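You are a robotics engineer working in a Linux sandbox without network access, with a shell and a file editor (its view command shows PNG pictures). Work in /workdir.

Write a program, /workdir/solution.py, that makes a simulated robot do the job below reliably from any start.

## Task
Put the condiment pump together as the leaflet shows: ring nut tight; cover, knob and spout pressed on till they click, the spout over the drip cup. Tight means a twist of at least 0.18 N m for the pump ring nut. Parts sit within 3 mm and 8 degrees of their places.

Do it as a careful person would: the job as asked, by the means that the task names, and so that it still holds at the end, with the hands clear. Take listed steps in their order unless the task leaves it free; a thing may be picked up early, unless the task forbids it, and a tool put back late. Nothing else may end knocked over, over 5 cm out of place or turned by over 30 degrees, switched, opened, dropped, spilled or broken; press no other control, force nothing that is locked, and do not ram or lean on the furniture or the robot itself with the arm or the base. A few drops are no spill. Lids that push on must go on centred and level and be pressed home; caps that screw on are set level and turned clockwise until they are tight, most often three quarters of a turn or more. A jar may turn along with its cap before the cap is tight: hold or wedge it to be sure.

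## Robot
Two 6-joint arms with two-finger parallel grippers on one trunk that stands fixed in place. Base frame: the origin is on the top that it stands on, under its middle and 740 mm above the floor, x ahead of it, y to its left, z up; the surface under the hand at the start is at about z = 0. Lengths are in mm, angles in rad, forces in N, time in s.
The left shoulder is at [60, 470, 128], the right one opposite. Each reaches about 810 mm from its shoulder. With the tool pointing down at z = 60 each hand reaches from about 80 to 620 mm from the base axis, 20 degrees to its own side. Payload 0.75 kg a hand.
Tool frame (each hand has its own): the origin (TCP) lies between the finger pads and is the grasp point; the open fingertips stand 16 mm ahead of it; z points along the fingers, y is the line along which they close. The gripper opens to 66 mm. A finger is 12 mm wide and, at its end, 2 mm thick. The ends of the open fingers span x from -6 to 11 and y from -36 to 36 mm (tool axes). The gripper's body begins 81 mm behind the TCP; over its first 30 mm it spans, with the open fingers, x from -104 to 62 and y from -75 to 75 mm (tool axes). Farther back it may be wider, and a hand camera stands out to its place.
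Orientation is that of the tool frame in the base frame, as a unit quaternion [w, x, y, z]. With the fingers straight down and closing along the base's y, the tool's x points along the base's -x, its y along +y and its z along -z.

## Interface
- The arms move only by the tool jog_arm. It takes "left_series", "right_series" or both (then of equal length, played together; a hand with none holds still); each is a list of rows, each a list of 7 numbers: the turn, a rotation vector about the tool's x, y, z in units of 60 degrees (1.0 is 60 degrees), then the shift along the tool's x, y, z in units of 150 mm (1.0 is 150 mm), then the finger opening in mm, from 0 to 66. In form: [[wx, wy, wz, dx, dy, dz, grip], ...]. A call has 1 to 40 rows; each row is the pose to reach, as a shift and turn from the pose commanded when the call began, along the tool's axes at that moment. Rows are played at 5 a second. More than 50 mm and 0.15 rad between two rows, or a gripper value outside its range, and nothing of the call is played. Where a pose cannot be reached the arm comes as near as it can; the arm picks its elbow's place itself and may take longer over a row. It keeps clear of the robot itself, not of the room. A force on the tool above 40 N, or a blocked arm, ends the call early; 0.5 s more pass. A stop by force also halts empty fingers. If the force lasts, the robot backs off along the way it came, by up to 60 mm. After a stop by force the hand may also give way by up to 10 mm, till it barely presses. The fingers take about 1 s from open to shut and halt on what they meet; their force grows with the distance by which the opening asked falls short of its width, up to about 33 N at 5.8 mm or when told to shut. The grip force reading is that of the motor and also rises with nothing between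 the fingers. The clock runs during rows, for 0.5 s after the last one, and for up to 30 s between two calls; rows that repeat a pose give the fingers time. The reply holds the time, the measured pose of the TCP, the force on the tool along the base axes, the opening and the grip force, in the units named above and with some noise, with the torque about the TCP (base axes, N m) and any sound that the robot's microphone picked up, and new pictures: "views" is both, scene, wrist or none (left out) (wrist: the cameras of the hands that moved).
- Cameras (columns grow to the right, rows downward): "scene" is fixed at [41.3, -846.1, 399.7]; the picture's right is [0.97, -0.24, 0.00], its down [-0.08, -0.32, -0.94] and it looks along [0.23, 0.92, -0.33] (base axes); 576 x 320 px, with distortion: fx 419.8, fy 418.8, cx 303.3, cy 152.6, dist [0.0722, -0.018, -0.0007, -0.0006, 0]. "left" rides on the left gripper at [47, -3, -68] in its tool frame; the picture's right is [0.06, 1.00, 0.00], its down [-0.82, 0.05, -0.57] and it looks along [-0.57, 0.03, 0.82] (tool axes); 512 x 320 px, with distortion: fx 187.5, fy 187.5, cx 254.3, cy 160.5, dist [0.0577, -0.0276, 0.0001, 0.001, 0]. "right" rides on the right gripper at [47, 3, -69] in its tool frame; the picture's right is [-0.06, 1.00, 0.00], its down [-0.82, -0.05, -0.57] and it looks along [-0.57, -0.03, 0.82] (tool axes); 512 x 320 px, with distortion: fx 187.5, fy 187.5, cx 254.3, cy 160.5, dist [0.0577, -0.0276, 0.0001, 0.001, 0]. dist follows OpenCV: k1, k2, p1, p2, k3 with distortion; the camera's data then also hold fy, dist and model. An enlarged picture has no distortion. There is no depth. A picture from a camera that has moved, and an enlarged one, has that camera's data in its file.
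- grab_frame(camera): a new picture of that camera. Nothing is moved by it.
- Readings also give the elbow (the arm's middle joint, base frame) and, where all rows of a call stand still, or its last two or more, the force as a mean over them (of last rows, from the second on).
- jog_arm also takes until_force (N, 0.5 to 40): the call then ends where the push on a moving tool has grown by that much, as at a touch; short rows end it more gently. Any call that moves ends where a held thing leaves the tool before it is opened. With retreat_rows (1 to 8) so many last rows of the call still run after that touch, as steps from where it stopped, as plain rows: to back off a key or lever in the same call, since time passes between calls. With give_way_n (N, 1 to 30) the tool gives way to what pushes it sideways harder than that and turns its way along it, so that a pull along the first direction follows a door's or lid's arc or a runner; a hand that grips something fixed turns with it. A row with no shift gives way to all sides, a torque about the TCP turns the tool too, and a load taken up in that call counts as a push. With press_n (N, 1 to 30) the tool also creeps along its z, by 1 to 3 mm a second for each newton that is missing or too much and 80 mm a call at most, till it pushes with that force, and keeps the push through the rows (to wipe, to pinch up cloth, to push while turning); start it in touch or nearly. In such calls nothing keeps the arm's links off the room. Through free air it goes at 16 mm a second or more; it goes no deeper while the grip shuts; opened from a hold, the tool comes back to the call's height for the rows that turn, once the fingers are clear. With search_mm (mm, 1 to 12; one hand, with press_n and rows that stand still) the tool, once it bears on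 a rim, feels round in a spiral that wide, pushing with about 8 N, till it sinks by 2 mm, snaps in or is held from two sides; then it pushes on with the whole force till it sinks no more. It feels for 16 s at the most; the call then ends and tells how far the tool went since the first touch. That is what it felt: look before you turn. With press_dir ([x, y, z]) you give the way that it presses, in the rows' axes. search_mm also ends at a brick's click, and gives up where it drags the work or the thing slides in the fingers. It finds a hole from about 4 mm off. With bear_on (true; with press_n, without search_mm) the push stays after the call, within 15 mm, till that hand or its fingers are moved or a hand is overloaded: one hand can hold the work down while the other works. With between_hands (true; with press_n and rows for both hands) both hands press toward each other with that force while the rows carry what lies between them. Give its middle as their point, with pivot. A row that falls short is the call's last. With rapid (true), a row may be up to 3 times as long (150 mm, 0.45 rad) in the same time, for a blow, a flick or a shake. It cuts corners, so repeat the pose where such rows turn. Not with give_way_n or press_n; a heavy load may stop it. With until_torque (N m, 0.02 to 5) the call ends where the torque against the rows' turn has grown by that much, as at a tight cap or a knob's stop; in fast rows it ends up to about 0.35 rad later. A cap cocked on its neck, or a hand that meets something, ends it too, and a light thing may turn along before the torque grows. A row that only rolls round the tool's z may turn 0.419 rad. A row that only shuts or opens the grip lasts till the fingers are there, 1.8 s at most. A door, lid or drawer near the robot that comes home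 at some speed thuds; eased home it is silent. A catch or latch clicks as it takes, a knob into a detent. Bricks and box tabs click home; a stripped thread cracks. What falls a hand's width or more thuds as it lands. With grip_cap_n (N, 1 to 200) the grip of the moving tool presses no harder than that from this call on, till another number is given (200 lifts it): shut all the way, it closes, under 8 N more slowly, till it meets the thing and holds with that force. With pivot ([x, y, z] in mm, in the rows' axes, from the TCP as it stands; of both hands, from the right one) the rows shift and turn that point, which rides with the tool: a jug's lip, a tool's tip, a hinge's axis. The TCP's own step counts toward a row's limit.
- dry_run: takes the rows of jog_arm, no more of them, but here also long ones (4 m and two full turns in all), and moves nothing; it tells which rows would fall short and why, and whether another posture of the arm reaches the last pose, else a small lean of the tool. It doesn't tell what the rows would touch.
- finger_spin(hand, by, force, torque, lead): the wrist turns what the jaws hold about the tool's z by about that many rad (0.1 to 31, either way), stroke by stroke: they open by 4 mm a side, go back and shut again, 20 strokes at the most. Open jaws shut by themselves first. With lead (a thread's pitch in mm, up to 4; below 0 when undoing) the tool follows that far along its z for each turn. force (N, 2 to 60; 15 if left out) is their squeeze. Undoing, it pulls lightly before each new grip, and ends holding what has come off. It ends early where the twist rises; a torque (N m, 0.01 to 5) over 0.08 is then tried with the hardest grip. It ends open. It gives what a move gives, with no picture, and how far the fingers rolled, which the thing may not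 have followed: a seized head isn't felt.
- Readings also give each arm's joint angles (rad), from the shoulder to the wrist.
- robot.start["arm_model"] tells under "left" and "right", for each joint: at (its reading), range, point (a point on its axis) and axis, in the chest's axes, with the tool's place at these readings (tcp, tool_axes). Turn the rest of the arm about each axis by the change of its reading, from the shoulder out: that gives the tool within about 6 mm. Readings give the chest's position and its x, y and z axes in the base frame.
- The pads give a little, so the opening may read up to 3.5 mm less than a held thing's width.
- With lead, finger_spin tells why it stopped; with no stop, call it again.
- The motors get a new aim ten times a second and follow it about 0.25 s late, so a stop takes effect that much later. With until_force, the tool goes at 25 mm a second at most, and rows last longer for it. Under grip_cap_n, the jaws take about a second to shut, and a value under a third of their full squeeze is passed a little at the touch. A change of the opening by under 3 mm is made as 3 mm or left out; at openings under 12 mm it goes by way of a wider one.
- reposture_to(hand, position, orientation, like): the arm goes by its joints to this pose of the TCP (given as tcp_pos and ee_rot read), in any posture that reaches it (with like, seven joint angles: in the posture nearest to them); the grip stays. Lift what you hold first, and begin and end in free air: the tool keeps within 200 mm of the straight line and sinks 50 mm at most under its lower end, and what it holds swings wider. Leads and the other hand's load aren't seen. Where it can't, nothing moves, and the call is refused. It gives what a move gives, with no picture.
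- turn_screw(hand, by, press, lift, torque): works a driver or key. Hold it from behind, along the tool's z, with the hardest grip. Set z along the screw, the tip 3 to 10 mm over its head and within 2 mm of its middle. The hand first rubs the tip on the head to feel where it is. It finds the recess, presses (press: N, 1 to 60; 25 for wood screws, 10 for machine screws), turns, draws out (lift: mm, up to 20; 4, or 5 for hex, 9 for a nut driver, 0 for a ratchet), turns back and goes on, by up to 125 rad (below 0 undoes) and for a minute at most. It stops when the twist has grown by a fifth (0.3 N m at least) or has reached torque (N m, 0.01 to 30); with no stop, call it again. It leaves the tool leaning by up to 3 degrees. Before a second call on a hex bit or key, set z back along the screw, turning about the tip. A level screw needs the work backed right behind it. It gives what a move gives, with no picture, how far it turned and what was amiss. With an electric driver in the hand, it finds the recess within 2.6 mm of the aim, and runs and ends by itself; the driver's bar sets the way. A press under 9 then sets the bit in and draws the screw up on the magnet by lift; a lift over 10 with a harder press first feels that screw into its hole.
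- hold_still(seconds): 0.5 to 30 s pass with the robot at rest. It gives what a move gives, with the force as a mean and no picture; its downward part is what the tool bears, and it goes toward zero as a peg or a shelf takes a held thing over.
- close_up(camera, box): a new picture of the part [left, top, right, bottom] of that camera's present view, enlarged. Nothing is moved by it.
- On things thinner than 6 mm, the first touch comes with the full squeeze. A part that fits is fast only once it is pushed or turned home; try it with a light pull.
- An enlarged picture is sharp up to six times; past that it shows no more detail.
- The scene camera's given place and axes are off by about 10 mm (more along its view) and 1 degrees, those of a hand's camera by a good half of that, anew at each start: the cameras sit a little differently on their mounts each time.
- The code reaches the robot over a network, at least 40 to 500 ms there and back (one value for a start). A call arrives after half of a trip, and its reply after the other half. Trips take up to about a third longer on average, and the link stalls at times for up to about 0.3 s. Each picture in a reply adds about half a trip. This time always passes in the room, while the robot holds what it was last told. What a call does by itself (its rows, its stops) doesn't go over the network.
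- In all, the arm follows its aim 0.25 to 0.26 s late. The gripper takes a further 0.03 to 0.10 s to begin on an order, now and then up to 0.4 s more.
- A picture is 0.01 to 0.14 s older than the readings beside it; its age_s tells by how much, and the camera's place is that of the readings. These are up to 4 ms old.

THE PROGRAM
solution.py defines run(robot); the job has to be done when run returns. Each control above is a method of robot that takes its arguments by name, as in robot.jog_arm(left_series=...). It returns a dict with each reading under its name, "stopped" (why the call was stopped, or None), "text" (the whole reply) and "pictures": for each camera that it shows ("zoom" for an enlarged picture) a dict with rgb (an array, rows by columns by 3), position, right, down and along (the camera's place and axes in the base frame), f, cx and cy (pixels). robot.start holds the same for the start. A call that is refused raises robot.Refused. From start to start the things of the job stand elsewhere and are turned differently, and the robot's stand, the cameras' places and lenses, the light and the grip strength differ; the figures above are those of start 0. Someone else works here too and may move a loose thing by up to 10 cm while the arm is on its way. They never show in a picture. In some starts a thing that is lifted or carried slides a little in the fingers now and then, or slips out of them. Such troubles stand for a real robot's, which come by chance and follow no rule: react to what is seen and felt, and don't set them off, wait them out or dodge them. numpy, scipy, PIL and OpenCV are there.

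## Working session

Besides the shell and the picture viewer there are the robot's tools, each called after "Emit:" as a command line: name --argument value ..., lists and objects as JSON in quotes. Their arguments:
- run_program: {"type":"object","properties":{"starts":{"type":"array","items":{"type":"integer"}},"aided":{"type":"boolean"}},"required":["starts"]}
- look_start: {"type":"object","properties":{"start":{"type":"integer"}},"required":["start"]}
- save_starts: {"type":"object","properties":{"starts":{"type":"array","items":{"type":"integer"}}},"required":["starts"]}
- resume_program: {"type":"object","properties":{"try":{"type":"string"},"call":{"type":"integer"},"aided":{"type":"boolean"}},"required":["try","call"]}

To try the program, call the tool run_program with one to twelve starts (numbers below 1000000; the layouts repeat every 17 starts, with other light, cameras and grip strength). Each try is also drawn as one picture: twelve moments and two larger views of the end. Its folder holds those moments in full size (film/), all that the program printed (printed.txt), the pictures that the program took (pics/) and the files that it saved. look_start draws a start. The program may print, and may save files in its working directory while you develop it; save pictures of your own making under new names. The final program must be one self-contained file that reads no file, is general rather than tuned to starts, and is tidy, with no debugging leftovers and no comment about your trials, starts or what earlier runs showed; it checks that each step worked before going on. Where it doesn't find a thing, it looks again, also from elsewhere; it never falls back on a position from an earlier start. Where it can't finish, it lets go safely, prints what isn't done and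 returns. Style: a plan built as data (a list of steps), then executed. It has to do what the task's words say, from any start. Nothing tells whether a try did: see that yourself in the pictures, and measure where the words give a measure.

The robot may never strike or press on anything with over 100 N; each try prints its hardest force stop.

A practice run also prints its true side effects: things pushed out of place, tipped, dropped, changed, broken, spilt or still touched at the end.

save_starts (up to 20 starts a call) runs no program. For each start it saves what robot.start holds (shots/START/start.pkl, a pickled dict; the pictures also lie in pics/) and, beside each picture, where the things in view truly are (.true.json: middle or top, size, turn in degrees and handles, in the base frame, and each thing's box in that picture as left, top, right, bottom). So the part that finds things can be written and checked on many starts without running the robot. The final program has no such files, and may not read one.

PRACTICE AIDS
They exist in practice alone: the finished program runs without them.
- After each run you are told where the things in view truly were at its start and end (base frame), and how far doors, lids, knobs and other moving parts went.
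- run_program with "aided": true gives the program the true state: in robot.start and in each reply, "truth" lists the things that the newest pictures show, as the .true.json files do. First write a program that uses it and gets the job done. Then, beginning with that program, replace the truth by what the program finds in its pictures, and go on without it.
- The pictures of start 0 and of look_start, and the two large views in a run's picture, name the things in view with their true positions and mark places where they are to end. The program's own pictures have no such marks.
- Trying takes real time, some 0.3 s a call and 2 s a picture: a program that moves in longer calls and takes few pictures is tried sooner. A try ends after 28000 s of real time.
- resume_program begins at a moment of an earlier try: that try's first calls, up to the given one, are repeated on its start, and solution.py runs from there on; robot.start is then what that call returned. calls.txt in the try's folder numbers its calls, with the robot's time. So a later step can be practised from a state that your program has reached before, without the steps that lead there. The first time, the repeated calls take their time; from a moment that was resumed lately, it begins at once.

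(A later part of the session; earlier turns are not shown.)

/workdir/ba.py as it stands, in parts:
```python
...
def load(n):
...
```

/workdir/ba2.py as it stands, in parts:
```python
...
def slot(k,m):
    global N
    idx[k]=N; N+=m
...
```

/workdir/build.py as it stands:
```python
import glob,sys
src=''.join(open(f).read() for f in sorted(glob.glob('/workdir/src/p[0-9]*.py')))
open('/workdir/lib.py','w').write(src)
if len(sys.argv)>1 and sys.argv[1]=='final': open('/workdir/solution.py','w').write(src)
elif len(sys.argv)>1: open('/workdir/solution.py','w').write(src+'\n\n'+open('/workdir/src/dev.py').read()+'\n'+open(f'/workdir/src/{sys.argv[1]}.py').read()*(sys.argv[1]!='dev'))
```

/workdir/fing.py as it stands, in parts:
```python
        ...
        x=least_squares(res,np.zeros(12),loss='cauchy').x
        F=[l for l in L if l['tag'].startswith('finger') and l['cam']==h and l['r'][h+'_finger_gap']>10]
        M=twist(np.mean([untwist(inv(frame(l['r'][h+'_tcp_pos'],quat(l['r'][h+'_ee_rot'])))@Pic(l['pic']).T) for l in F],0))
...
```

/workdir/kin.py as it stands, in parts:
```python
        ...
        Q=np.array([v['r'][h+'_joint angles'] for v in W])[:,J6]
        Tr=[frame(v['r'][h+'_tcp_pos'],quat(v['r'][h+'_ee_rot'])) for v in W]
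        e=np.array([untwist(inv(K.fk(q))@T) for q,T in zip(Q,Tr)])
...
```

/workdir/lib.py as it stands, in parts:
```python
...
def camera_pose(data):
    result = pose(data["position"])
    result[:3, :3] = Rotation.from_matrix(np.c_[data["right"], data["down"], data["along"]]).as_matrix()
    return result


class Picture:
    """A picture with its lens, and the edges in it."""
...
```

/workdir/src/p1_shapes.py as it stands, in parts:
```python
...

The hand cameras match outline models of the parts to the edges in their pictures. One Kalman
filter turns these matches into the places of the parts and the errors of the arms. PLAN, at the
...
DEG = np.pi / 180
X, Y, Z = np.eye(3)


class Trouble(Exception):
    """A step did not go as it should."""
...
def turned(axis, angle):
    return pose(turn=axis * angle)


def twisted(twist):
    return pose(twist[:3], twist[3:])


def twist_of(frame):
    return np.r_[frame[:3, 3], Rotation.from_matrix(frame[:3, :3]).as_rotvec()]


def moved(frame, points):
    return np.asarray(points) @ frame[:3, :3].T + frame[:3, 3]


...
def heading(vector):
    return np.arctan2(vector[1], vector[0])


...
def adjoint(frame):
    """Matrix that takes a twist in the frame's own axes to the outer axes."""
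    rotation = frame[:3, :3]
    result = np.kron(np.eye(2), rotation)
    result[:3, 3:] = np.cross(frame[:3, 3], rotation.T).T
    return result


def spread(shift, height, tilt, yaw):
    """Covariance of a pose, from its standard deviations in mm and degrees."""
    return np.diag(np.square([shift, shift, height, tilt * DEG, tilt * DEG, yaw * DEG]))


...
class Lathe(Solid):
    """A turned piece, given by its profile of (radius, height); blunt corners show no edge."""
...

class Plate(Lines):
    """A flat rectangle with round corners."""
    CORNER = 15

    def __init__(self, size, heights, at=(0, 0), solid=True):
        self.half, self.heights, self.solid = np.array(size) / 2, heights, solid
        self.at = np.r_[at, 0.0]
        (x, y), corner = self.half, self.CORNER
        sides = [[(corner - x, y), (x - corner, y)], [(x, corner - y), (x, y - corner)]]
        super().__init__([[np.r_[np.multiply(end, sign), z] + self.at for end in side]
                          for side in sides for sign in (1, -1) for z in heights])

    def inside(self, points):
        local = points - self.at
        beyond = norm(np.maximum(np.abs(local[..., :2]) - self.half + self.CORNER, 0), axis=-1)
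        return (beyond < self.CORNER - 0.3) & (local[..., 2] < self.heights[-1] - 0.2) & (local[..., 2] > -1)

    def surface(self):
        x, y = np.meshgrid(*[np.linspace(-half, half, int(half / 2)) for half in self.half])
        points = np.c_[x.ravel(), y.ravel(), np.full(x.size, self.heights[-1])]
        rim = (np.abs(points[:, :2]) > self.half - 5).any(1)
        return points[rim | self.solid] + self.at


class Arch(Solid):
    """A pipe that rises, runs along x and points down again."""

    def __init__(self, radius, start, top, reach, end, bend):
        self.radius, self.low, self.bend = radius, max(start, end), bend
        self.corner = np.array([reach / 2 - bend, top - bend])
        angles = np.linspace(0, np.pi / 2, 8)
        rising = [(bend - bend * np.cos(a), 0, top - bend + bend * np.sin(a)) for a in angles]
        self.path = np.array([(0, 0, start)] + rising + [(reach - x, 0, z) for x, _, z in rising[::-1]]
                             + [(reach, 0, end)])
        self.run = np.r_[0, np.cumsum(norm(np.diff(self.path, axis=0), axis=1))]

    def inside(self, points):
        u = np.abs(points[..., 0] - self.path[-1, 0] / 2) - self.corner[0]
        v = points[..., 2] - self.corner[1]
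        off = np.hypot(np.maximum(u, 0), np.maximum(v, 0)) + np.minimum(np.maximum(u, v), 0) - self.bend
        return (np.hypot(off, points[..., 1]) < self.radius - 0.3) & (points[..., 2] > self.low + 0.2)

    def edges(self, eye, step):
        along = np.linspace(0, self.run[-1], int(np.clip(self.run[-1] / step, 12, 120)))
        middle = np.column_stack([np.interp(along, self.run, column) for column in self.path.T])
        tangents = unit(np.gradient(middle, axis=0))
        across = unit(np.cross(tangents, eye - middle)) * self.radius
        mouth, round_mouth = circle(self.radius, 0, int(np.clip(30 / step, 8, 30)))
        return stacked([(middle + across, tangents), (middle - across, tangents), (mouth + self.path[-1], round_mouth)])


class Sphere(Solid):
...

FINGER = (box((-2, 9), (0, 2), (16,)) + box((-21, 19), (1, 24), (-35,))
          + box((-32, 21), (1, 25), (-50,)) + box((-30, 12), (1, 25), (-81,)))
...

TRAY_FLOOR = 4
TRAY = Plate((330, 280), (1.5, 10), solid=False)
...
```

View /workdir/v/a.png

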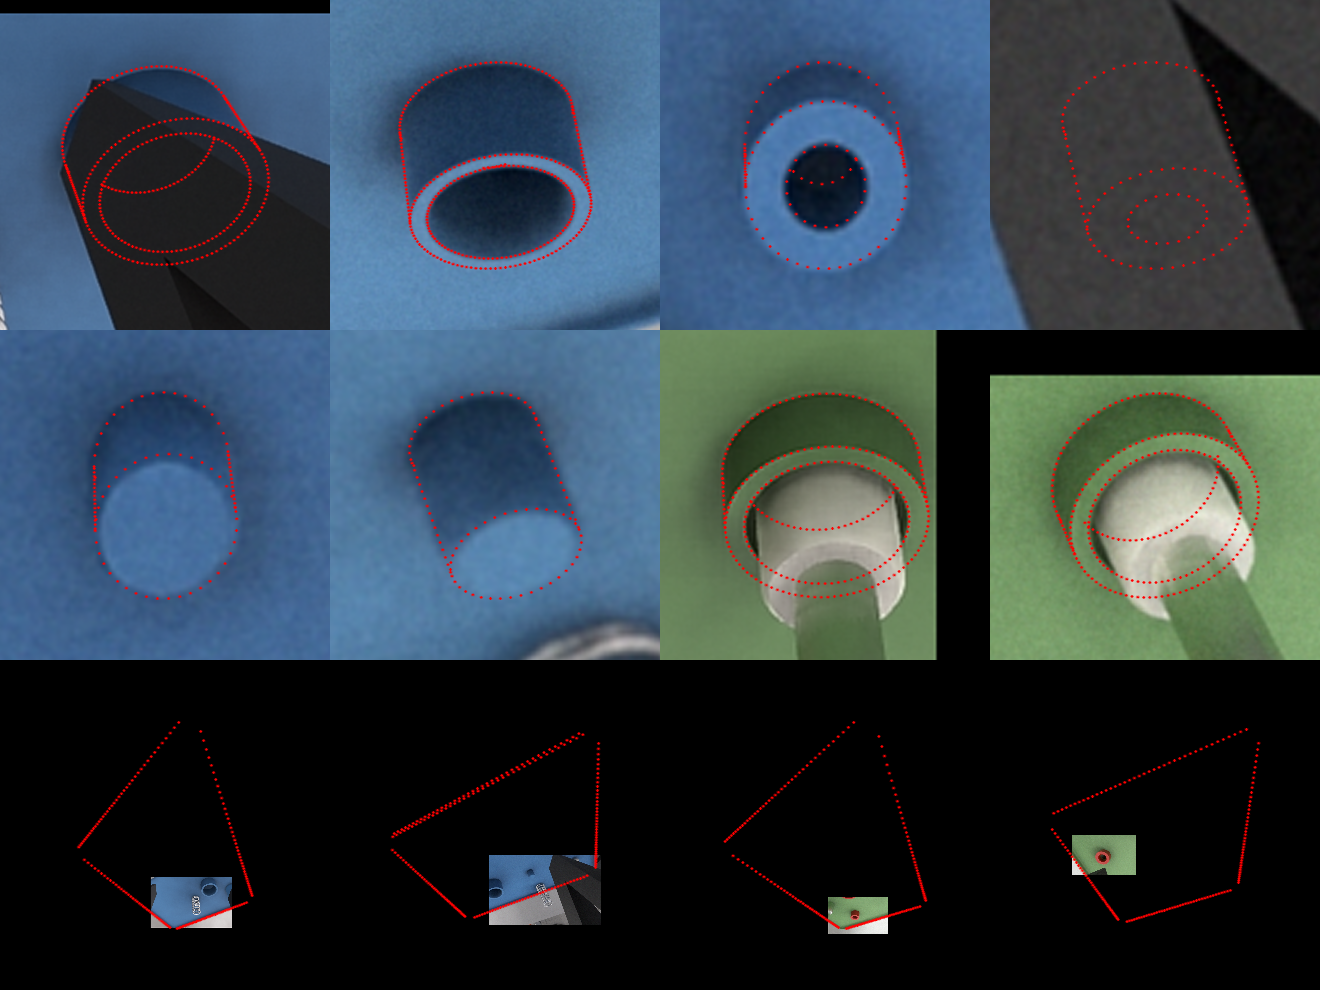

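```bash
cd /workdir; python3 fr.py; ls runs/007_start12 runs/009_start12 runs/008_start3; tail -30 runs/008_start3/solution.py; python3 - <<'EOF'
s=open('src/p1_shapes.py').read()
a=s.index('TRAY_FLOOR = 4')
s=s[:a]+'''def peg(radius, top, at):
    return Lathe([(0, TRAY_FLOOR), (radius, TRAY_FLOOR), (radius, top), (0, top)], at)


def ring(inner, outer, foot, top, at=(0, 0)):
    return Lathe([(inner, foot), (outer, foot), (outer, top), (inner, top)], at)


TRAY_FLOOR = 4
TRAY = Plate((329.5, 278.5), (1.5, 10.5), rim=6)
CUP_RING = (99.8, 0)
NIPPLE = (44, 0)

SOLIDS = {
    "blue tray": [TRAY, ring(15.7, 19.4, TRAY_FLOOR, 30, (55, 55)), ring(3.6, 7.4, TRAY_FLOOR, 18.2, (-100, 60)),
                  peg(6.4, 20.2, (-30, 60))],
    "green tray": [TRAY, ring(12.1, 15, TRAY_FLOOR, 16, (55, 74.7)), peg(4, 16, (45, -85))],
    "jar": [Lathe([(0, 12), (55, 12), (55, 112), (52.2, 112), (52.2, 14), (0, 14)], blunt=(4,)),
            ring(22.5, 25.5, 12, 18, CUP_RING), Plate((200, 130), (2.3, 11), (35, 0))],
    "cover": [Lathe([(49, 0), (51.5, 0), (51.5, 8), (58, 8), (58, 12.2), (18.9, 12.2), (18.9, 32.2), (15.8, 32.2),
                     (15.3, 30), (15.3, 8), (49, 8)], blunt=(8,)),
              Lathe([(0, 12), (5, 12.2), (5, 23.5), (3.8, 24.4), (0, 24.4)], NIPPLE)],
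    "barrel": [Lathe([(0, 0), (13.5, 0), (14.4, 1), (14.4, 105), (18.5, 105), (18.5, 115), (12.1, 115),
                      (11, 112), (11, 5), (0, 5)], blunt=(1, 7, 8))],
    "ball": [Sphere(7)],
    "spring": [ring(8.05, 9.65, 1.5, 54.2)],
    "plunger": [Lathe([(0, 0), (10.25, 0), (10.25, 24), (9, 25), (6, 25), (6, 78.5), (4, 79), (4, 88.7),
                       (3.2, 90), (0, 90)], blunt=(3, 6, 7))],
    "nut": [Lathe([(20, 0), (25.25, 0), (25.25, 25), (6.55, 25), (6.55, 21), (20, 21)], blunt=(4, 5))],
    "collar": [Lathe([(6.7, 0), (12.5, 0), (12.5, 16), (7.5, 16), (6.7, 14.5)], blunt=(4,))],
    "knob": [Lathe([(0, 0), (11, 0), (11, 12.5), (19.9, 12.5), (19.9, 23.6), (18, 26), (0, 27)], blunt=(5,))],
    "cup": [Lathe([(0, 0), (19.5, 0), (20.4, 1), (20.5, 30), (17.4, 30), (17.4, 3), (0, 3)], blunt=(1,))],
    "spout": [Lathe([(5, 0), (9.35, 0), (9.35, 25.7), (7.5, 28.5), (4.6, 28.5)]), Arch(4.65, 28.5, 51.7, 56, 29.7, 12.1)],
}
'''
a=s.index('class Plate(Lines):'); b=s.index('class Arch(Solid):')
s=s[:a]+'''class Plate(Lines):
    """A flat rectangle with round corners, or only the rim of one."""
    CORNER = 15

    def __init__(self, size, heights, at=(0, 0), rim=np.inf):
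        self.half, self.top, self.rim = np.array(size) / 2, heights[-1], rim
        self.at = np.r_[at, 0.0]
        (x, y), corner = self.half, self.CORNER
        sides = [[(corner - x, y), (x - corner, y)], [(x, corner - y), (x, y - corner)]]
        super().__init__([[np.r_[np.multiply(end, sign), z] + self.at for end in side]
                          for side in sides for sign in (1, -1) for z in heights])

    def inside(self, points):
        local = points - self.at
        depth = self.CORNER - norm(np.maximum(np.abs(local[..., :2]) - self.half + self.CORNER, 0), axis=-1)
        return (depth > 0.3) & (depth < self.rim) & (local[..., 2] < self.top - 0.2) & (local[..., 2] > -1)

    def surface(self):
        x, y = np.meshgrid(*[np.linspace(-half, half, int(half / 2)) for half in self.half])
        points = np.c_[x.ravel(), y.ravel(), np.full(x.size, self.top)]
        return points[(self.half - np.abs(points[:, :2])).min(1) < self.rim] + self.at


'''+s[b:]
open('src/p1_shapes.py','w').write(s)
EOF
```

```text
3 l   0.9  3.4 e1.58 k  32 n7.2 z-1.4 | 16.9 11.9 e1.58 k  42 n17.5 z-10.5 |  8.0  5.2 e3.00 k 171 n8.1 z-8.6 |  0.1  2.7 e1.90 k  12 n11.1 z-1.0 | -0.3  2.5 e3.16 k  71 n16.0 z-3.7 |  0.7  2.1 e2.29 k   3 n7.7 z-0.1
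   creep [0.17 0.69 0.63 0.22 0.54 0.05]
3 l   2.6  2.8 e2.67 k  16 n9.2 z-2.1 |  6.0  5.5 e1.92 k  20 n16.8 z-1.3 | 10.1  6.0 e1.62 k 178 n3.8 z-10.7 | -1.4  2.3 e1.75 k  30 n4.7 z 1.5 | -2.3  4.5 e1.93 k  75 n7.2 z 1.2 |  3.0  2.0 e3.16 k   1 n27.7 z-4.8
   creep [0.17 0.97 1.05 0.16 0.22 0.17]
3 r   0.4  3.4 e2.08 k  17 n9.2 z 0.1 |  9.8  8.3 e1.52 k  56 n9.4 z-7.9 |  6.8  7.1 e1.81 k 185 n4.3 z-6.9 |  1.0  2.6 e1.96 k  12 n10.2 z 0.5 |  0.4  3.0 e2.12 k  53 n14.2 z-4.7 |  0.7  2.1 e2.95 k   1 n32.0 z 4.9
   creep [0.11 0.58 1.21 0.4  0.48 0.29]
3 r  -0.2  2.1 e1.42 k  32 n8.4 z-1.5 |-44.4 29.5 e13.53 k  16 n40.9 z55.5 |128.7 23.3 e39.60 k  -9 n85.6 z-129.8 |  0.6  2.6 e2.03 k  14 n8.2 z-1.6 |-60.7 13.5 e20.50 k  23 n50.1 z54.1 |  1.3  2.6 e2.09 k   3 n11.9 z-1.1
   creep [0.33 0.72 1.33 0.49 0.44 0.24]
runs/007_start12:
calls.txt
film
film.png
pics
printed.txt
solution.py

runs/008_start3:
calls.txt
film
film.png
log.pkl
pics
printed.txt
solution.py

runs/009_start12:
calls.txt
film
film.png
log.pkl
pics
printed.txt
solution.py

def ik(K,T,q):
    for _ in range(20):
        C,A,P=K.fk(q,True); J=np.c_[np.cross(A,C[:3,3]-P),A].T
        q=q+np.linalg.solve(J,np.r_[T[:3,3]-C[:3,3],logr(T[:3,:3]@C[:3,:3].T)])
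    return q
def run(robot):
    rng=np.random.default_rng(0); H=('left','right'); K={h:Kin(robot.start['arm_model'][h]) for h in H}; log=[]
    for tg in ({'left':[340,130,230],'right':[300,-330,150]},{'left':[200,330,200],'right':[360,-20,220]}):
        if not log: q={}
        for h in H:
            if log:
                q1=ik(K[h],frame(tg[h],np.diag([-1.,1,-1])),q[h]); rows=[]
                for u in np.linspace(0,1,15):
                    v=untwist(inv(K[h].fk(q[h]))@K[h].fk(q[h]+u*(q1-q[h]))); rows.append([*map(float,v[3:]/np.pi*3),*map(float,v[:3]/150),66])
                r=robot.jog_arm(**{h+'_series':rows}); q[h]=q1; continue
            r=robot.reposture_to(hand=h,position=tg[h],orientation=[0,0,1,0])
            q[h]=ik(K[h],frame(tg[h],np.diag([-1.,1,-1])),np.array(r[h+'_joint angles'])[J6])
        q0=dict(q); log.append((dict(q),r,1))
        sg={h:np.ones(6) for h in H}
        for i in range(90):
            a={}
            for h in H:
                sg[h]=np.where(rng.random(6)<.2,-sg[h],sg[h]); sg[h]=np.where(abs(q[h]-q0[h])>.035,-np.sign(q[h]-q0[h]),sg[h])
                d=sg[h]*rng.choice([.001,.002,.004,.008,.016],6)
                v=untwist(inv(K[h].fk(q[h]))@K[h].fk(q[h]+d)); q[h]=q[h]+d
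                a[h+'_series']=[[*map(float,v[3:]/np.pi*3),*map(float,v[:3]/150),66]]*3
            r=robot.jog_arm(**a); log.append((dict(q),r,0))
            if i%15==14: r=robot.hold_still(seconds=2); log.append((dict(q),r,2))
        pickle.dump((robot.start['arm_model'],log),open('log.pkl','wb'))
```

```bash
cd /workdir; cat > src/p3_belief.py <<'EOF'


# ---------------------------------------------------------------- what is known, and how well

class Belief:
    """A Kalman filter over the small errors of all frames, six numbers to a slot."""
    SIZE = 6 * 26

    def __init__(self):
        self.covariance = np.zeros((self.SIZE, self.SIZE))
        self.frames = []
        self.slots = (slice(i, i + 6) for i in range(0, self.SIZE, 6))

    def reset(self, slot, covariance, kept=0.0):
        """Forget what is known of a slot, but for the share that is kept."""
        self.covariance[slot] *= kept
        self.covariance[:, slot] *= kept
        self.covariance[slot, slot] += (1 - kept ** 2) * covariance

    def update(self, slopes, information, pull):
        shared = self.covariance @ slopes.T
        gain = shared @ inv(np.eye(6) + information @ slopes @ shared)
        covariance = self.covariance - gain @ information @ shared.T
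        self.covariance = (covariance + covariance.T) / 2
        for frame in self.frames:
            frame.correct(gain @ pull)


class Frame:
    """An uncertain pose, which rides on its parent frame or stands in the room."""

    def __init__(self, belief, parent=None, local=np.eye(4), covariance=EXACT):
        self.belief, self.slot = belief, next(belief.slots)
        belief.frames.append(self)
        self.put(parent, local, covariance)

    def put(self, parent, local, covariance):
        self.parent, self.local = parent, local
        self.belief.reset(self.slot, covariance)

    def loosen(self, covariance):
        self.belief.covariance[self.slot, self.slot] += covariance

    def correct(self, error):
        self.local = self.local @ twisted(error[self.slot])

    @property
    def pose(self):
        return self.parent.pose @ self.local if self.parent else self.local

    @property
    def slopes(self):
        """How each error of the belief shifts and turns this frame, in the room's axes."""
        result = self.parent.slopes if self.parent else np.zeros((6, Belief.SIZE))
        result[:, self.slot] += adjoint(self.pose)
        return result

    def slopes_from(self, other):
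        return adjoint(inv(self.pose)) @ (self.slopes - (other.slopes if other else 0))

    def doubt(self, other):
        """Covariance of this frame's pose relative to another, in its own axes."""
        slopes = self.slopes_from(other)
        return slopes @ self.belief.covariance @ slopes.T

    def attach(self, parent):
        """Ride on another parent from now on."""
        change = np.eye(Belief.SIZE)
        change[self.slot] = self.slopes_from(parent)
        self.belief.covariance = change @ self.belief.covariance @ change.T
        self.parent, self.local = parent, inv(parent.pose) @ self.pose if parent else self.pose


# ---------------------------------------------------------------- the arms

LINKS = ((Z, 0), (Y, 305.85), (Y, 300.02), (X, 0), (Y, 0), (X, 199.8))
LIMITS = np.array([(-2.9, 2.9), (-3.0, -0.22), (0.3, 2.8), (-2.95, 2.95), (0.3, 2.12), (-2.95, 2.95)])
STIFFNESS = np.array([43, 265, 227, 10.4, 37, 10.4]) * 1000
PLAY = np.array([3, 8, 6, 2.5, 2.5, 2.2]) / 1000
DROOP = np.array([0, 2.0, 2.8, 0, 0, 0]) / 1000
DOWN = turned(Y, np.pi)


def link_poses(joints):
    """Poses of the six joints and of the tool, from the shoulder."""
    frame, frames = np.eye(4), []
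    for (axis, length), angle in zip(LINKS, joints):
        frames.append(frame @ turned(axis, angle))
        frame = frames[-1] @ pose(X * length)
    return frames + [frame @ turned(Y, np.pi / 2)]


def joint_twists(joints):
    frames = np.array(link_poses(joints)[:6])
    axes = np.einsum("ijk,ik->ij", frames[:, :3, :3], [axis for axis, _ in LINKS])
    return np.c_[np.cross(frames[:, :3, 3], axes), axes].T


def joint_torques(joints, force, point):
    """Torques (N mm) with which the joints put a force on a point, given from the shoulder."""
    return np.r_[force, np.cross(point, force)] @ joint_twists(joints)


def weight_torques(joints):
    """Torques (N m) of the arm's own weight."""
    _, shoulder, elbow, wrist, _, _, tool = link_poses(joints)
    middles = [(shoulder + elbow)[:3, 3] / 2, (elbow + wrist)[:3, 3] / 2, moved(tool, (-10, 0, -110))]
    wrenches = np.c_[np.tile(-Z, (3, 1)), np.cross(middles, -Z)] * 0.0085
    return (wrenches @ joint_twists(joints) * (np.arange(6) <= np.c_[[1, 2, 5]])).sum(0)


def solve_joints(tool):
    """Joint angles for a tool pose that is given from the shoulder, elbow up."""
    upper, fore, hand = (length for _, length in LINKS if length)
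    wrist = tool[:3, 3] - hand * tool[:3, 2]
    elbow = np.arccos(np.clip((wrist @ wrist - upper ** 2 - fore ** 2) / (2 * upper * fore), -1, 1))
    shoulder = -np.arctan2(wrist[2], norm(wrist[:2])) - np.arctan2(fore * np.sin(elbow), upper + fore * np.cos(elbow))
    rest = turned(Y, -shoulder - elbow) @ turned(Z, -heading(wrist)) @ tool @ turned(Y, -np.pi / 2)
    return np.array([heading(wrist), shoulder, elbow, np.arctan2(rest[1, 0], -rest[2, 0]),
                     np.arccos(np.clip(rest[0, 0], -1, 1)), np.arctan2(rest[0, 1], rest[0, 2])])


class Linkage(Frame):
    """The end of an arm whose joints are off their readings, partly by a sag under its weight."""

    def __init__(self, belief, shoulder):
        self.slot, self.sag_slot = next(belief.slots), next(belief.slots)
        self.belief, self.parent = belief, shoulder
        self.offsets, self.sag = np.zeros(6), np.zeros(6)
        belief.frames.append(self)
        belief.reset(self.slot, np.diag(np.square([1.6, 0.8, 1.3, 2.2, 1.6, 1.8]) * DEG ** 2))
        belief.reset(self.sag_slot, np.diag(np.square([0.01, 0.06, 0.3, 0.5, 0.5, 0.5]) * DEG ** 2))
        self.set_joints(np.zeros(6))

    def set_joints(self, joints):
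        self.joints, self.load = joints, weight_torques(joints)
        self.correct(np.zeros(Belief.SIZE))

    def correct(self, error):
        self.offsets = self.offsets + error[self.slot]
        self.sag = self.sag + error[self.sag_slot]
        self.true_joints = self.joints + self.offsets + self.sag * self.load
        self.local = link_poses(self.true_joints)[-1]

    @property
    def slopes(self):
        result = self.parent.slopes
        twists = adjoint(self.parent.pose) @ joint_twists(self.true_joints)
        result[:, self.slot] += twists
        result[:, self.sag_slot] += twists * self.load
        return result


class Arm:
    """One arm with its hand and camera. Its joints lag behind their commands by a play."""
    SLOP = spread(0.5, 0.5, 0.1, 0.1)

    def __init__(self, robot, belief, side):
        self.robot, self.side, start = robot, side, robot.start
        self.origin = pose(np.add(start["arm_model"][side]["point"][1], start["chest position"]))
        self.shoulder = Frame(belief, None, self.origin, spread(1, 1, 0.05, 0.05))
        self.linkage = Linkage(belief, self.shoulder)
        self.tool = Frame(belief, self.linkage, covariance=self.SLOP)
        mount = inv(self.reading(start)) @ camera_pose(start["pictures"][side])
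        self.camera = Frame(belief, self.tool, mount, spread(4.5, 4.5, 0.4, 0.4))
        self.lens = Picture(start["pictures"][side])
        self.play, self.lag = PLAY.copy(), np.zeros(6)
        self.held, self.opening = None, WIDE_OPEN
        self.read(start)

    @property
    def joints(self):
        return self.linkage.joints

    def reading(self, reply):
        result = pose(reply[self.side + "_tcp_pos"])
        result[:3, :3] = Rotation.from_quat(np.roll(reply[self.side + "_ee_rot"], -1)).as_matrix()
        return result

    def read(self, reply):
        joints = solve_joints(inv(self.origin) @ self.reading(reply))
        kept = 0.97 * np.exp(-norm(joints - self.joints) / 0.5)
        self.linkage.set_joints(joints)
        self.tool.local = twisted(kept * twist_of(self.tool.local))
        self.tool.belief.reset(self.tool.slot, self.SLOP, kept)
        self.gap = reply[self.side + "_finger_gap"]
        self.reply = reply

    def joints_for(self, tool):
        """The readings at which the tool truly has this pose, or None where it is out of reach."""
        joints = solve_joints(inv(self.shoulder.pose) @ tool @ inv(self.tool.local))
        if (joints < LIMITS[:, 0] - 0.1).any() or (joints > LIMITS[:, 1] + 0.1).any() or joints[2] < 0.2:
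            return None
        joints = joints - self.linkage.offsets
        joints = joints - self.linkage.sag * weight_torques(joints)
        return joints if ((joints > LIMITS[:, 0]) & (joints < LIMITS[:, 1])).all() else None

    def tool_at(self, joints):
        true_joints = joints + self.linkage.offsets + self.linkage.sag * weight_torques(joints)
        return self.shoulder.pose @ link_poses(true_joints)[-1] @ self.tool.local

    def command(self, commands, **options):
        """Play joint commands, one to a row; the first is the one that holds now."""
        poses = [link_poses(joints + DROOP * -weight_torques(joints))[-1] for joints in commands]
        before = self.joints
        for first in range(0, len(poses) - 1, 22):
            twists = [twist_of(inv(poses[first]) @ later) for later in poses[first + 1:first + 23]]
            rows = [[*(twist[3:] / (60 * DEG)).tolist(), *(twist[:3] / 150).tolist(), self.opening] for twist in twists]
            self.read(self.robot.jog_arm(**{self.side + "_series": rows}, **options))
            if self.reply["stopped"]:
                self.lag = np.zeros(6)
                return
        self.lag = self.lag + commands[-1] - commands[0] - (self.joints - before)

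    def follow(self, path, speed=30, free=True, push=np.zeros(6), rest=2):
        """Lead the joints through the postures of a path, at so many mm a row.

        Each joint's play is taken up before it is to move. push gives joint torques for the end.
        """
        commands, here, lag = [self.joints + self.lag], self.joints, np.clip(self.lag, -self.play, self.play)
        for goal in path:
            lag = np.where(np.abs(goal - here) > 3e-4, np.sign(goal - here) * self.play, lag)
            commands += eased(commands[-1], goal + lag + push / STIFFNESS, speed)
            here = goal
        before, lag_before = self.joints, self.lag
        self.command(commands + commands[-1:] * rest)
        if free and not self.reply["stopped"]:
            self.learn_play(self.joints - before, lag_before, lag)

    def learn_play(self, travel, lag_before, lag_meant):
        """In free air a joint that moves lags by just its play."""
        moving = np.abs(travel) > 8e-4
        if np.abs(travel).max() < 0.06:
            turned_back = moving & (lag_before * lag_meant < -0.9 * self.play ** 2)
            self.play += turned_back * 0.2 * (self.lag * np.sign(lag_meant) - self.play)
            self.play = np.clip(self.play, 0.4 * PLAY, 1.8 * PLAY)
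        self.lag = np.where(moving, np.sign(lag_meant) * self.play, np.clip(self.lag, -self.play, self.play))

    def line(self, tool, **options):
        """Move the tool straight to a pose."""
        start = self.tool.pose
        twist = twist_of(inv(start) @ tool)
        count = int(norm(twist[:3]) / 20 + norm(twist[3:]) / 0.15) + 1
        path = [self.joints_for(start @ twisted(twist * (i + 1) / count)) for i in range(count)]
        if path[-1] is None:
            raise Trouble(f"the {self.side} hand can't reach its aim")
        self.follow([joints for joints in path if joints is not None], **{"speed": 10, **options})

    def grip(self, opening, **options):
        self.opening = float(np.clip(opening, 0, WIDE_OPEN))
        self.command([self.joints + self.lag] * 4, **options)


def eased(start, goal, speed):
    """Joint commands from start to goal, gentle at both ends if there are many."""
    ends = link_poses(start)[-1], link_poses(goal)[-1]
    length = max(norm(ends[1][:3, 3] - ends[0][:3, 3]), np.abs(goal - start) @ (330, 330, 330, 220, 220, 220) * 0.8)
    count = int(length / speed) + 1
    shares = np.arange(1, count + 1) / count
    if count > 3:
        shares = np.cumsum(np.r_[0.3, 0.7, np.ones(count - 2), 0.7, 0.3]) / count
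    return [start + share * (goal - start) for share in shares]
EOF
python3 - <<'EOF'
s=open('/workdir/src/p1_shapes.py').read()
s=s.replace('X, Y, Z = np.eye(3)\n','X, Y, Z = np.eye(3)\nEXACT = np.zeros((6, 6))\n').replace('FINGER = (box','WIDE_OPEN = 66.0\nFINGER = (box')
open('/workdir/src/p1_shapes.py','w').write(s)
EOF
python3 build.py; python3 - <<'EOF'
from off import *
import json
np.set_printoptions(suppress=True,precision=3,linewidth=160)
class R: pass
for n in range(17):
    r=R(); r.start=pickle.load(open(f'shots/{n}/start.pkl','rb')); b=Belief()
    out=[]
    for h in('left','right'):
        a=Arm(r,b,h); q=np.array(r.start[h+'_joint angles'])[[0,1,3,4,5,6]]
        if n<2: print(a.joints,q,twist_of(inv(a.reading(r.start))@a.tool.pose),a.linkage.load,twist_of(a.camera.local))
        out.append(np.r_[a.tool.pose[:3,3].round(),a.origin[:3,3]])
    T={}
    for c in('scene','left','right'):
        j=json.load(open(f'shots/{n}/pics/000_{c}.true.json'))
        for t in (j if isinstance(j,list) else j['things']): T[t['name']]=t
    L=T.get('condiment pump leaflet'); print(n,out[0][:3],out[1][:3],L and (L['centre'],L['yaw']),r.start['pictures']['scene']['position'])
EOF
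```

```text
[-0.982 -0.585  0.153  0.003  2.02  -0.975] [0.981 0.789 0.353 0.    2.019 0.976] [ 0.  0.  0. -0. -0. -0.] [ 0.     8.928  3.509 -0.066  0.034  0.001] [ 46.734  -2.081 -68.468  -0.489  -0.461   1.459]
[ 0.65  -1.441  1.078 -0.002  1.945  0.648] [ 0.651 -0.065  1.271 -0.002  1.948  0.648] [ 0. -0.  0.  0.  0. -0.] [ 0.     4.478  3.635  0.049  0.059 -0.001] [ 47.743   3.345 -68.549  -0.468  -0.497   1.574]
0 [351.  34. 222.] [ 313. -278.  338.] ([597.0, 10.0, 133.0], -90.0) [  41.3 -846.1  399.7]
[ 0.003 -1.443  1.405 -0.002  1.621  0.003] [-0.002 -0.068  1.6    0.002  1.621 -0.003] [ 0.  0. -0.  0.  0. -0.] [ 0.     4.727  3.898  0.002  0.076 -0.   ] [ 46.725  -3.437 -68.438  -0.492  -0.46    1.458]
[ 0.015 -1.622  1.574 -0.004  1.631  0.015] [ 0.014 -0.248  1.772 -0.003  1.63   0.012] [ 0.  0. -0. -0.  0.  0.] [ 0.     3.566  3.897  0.004  0.076 -0.   ] [ 46.219   3.127 -67.963  -0.472  -0.497   1.573]
1 [396. 470. 243.] [ 342. -467.  248.] None [-485.9  650.3  506.2]
2 [349.  49. 223.] [ 309. -282.  317.] ([597.0, 10.0, 133.0], -90.0) [ -56.1 -184.9 1040. ]
3 [388. 624. 212.] [ 308. -283.  312.] None [ -98.2 -102.9 1093.6]
4 [287.  17. 223.] [ 277. -314.  350.] ([597.0, 10.0, 133.0], -90.0) [ -73.5 -178.3 1087.9]
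5 [288.  21. 223.] [ 288. -205.  306.] ([597.0, 10.0, 133.0], -90.0) [-32.3 903.2 319. ]
6 [288.   9. 223.] [ 294. -196.  292.] ([597.0, 10.0, 133.0], -90.0) [ 18. 869. 462.]
7 [338. 102. 249.] [ 312. -163.  224.] ([597.0, 60.0, 133.0], -90.0) [-153.5 1185.9  633.9]
8 [288.  13. 223.] [ 404. -425.  281.] ([597.0, 10.0, 133.0], -90.0) [-357.5 1067.1  619.9]
9 [395. 470. 203.] [ 274. -316.  324.] None [-511.1  690.   395.7]
10 [288.  10. 223.] [ 323. -368.  308.] ([597.0, 10.0, 133.0], -90.0) [-144.9   60.9 1140.2]
11 [351.  40. 223.] [ 312. -279.  316.] ([597.0, 10.0, 133.0], -90.0) [   5.4 -861.7  326.3]
12 [347.  59. 223.] [ 322. -266.  270.] ([597.0, 60.0, 133.0], -90.0) [-378.1 -607.5  513.1]
13 [288.  18. 223.] [ 310. -282.  318.] ([597.0, 10.0, 133.0], -90.0) [   9.1 -817.9  470.1]
14 [286.  33. 265.] [ 310. -280.  255.] ([597.0, 10.0, 133.0], -90.0) [  -80.9 -1188.5   624. ]
15 [348.  53. 223.] [ 364. -358.  225.] ([597.0, 10.0, 133.0], -90.0) [-233.2   66.  1379.6]
16 [351.  37. 222.] [ 338. -245.  225.] ([597.0, 10.0, 133.0], -90.0) [  32.1   -3.3 1111.3]
```

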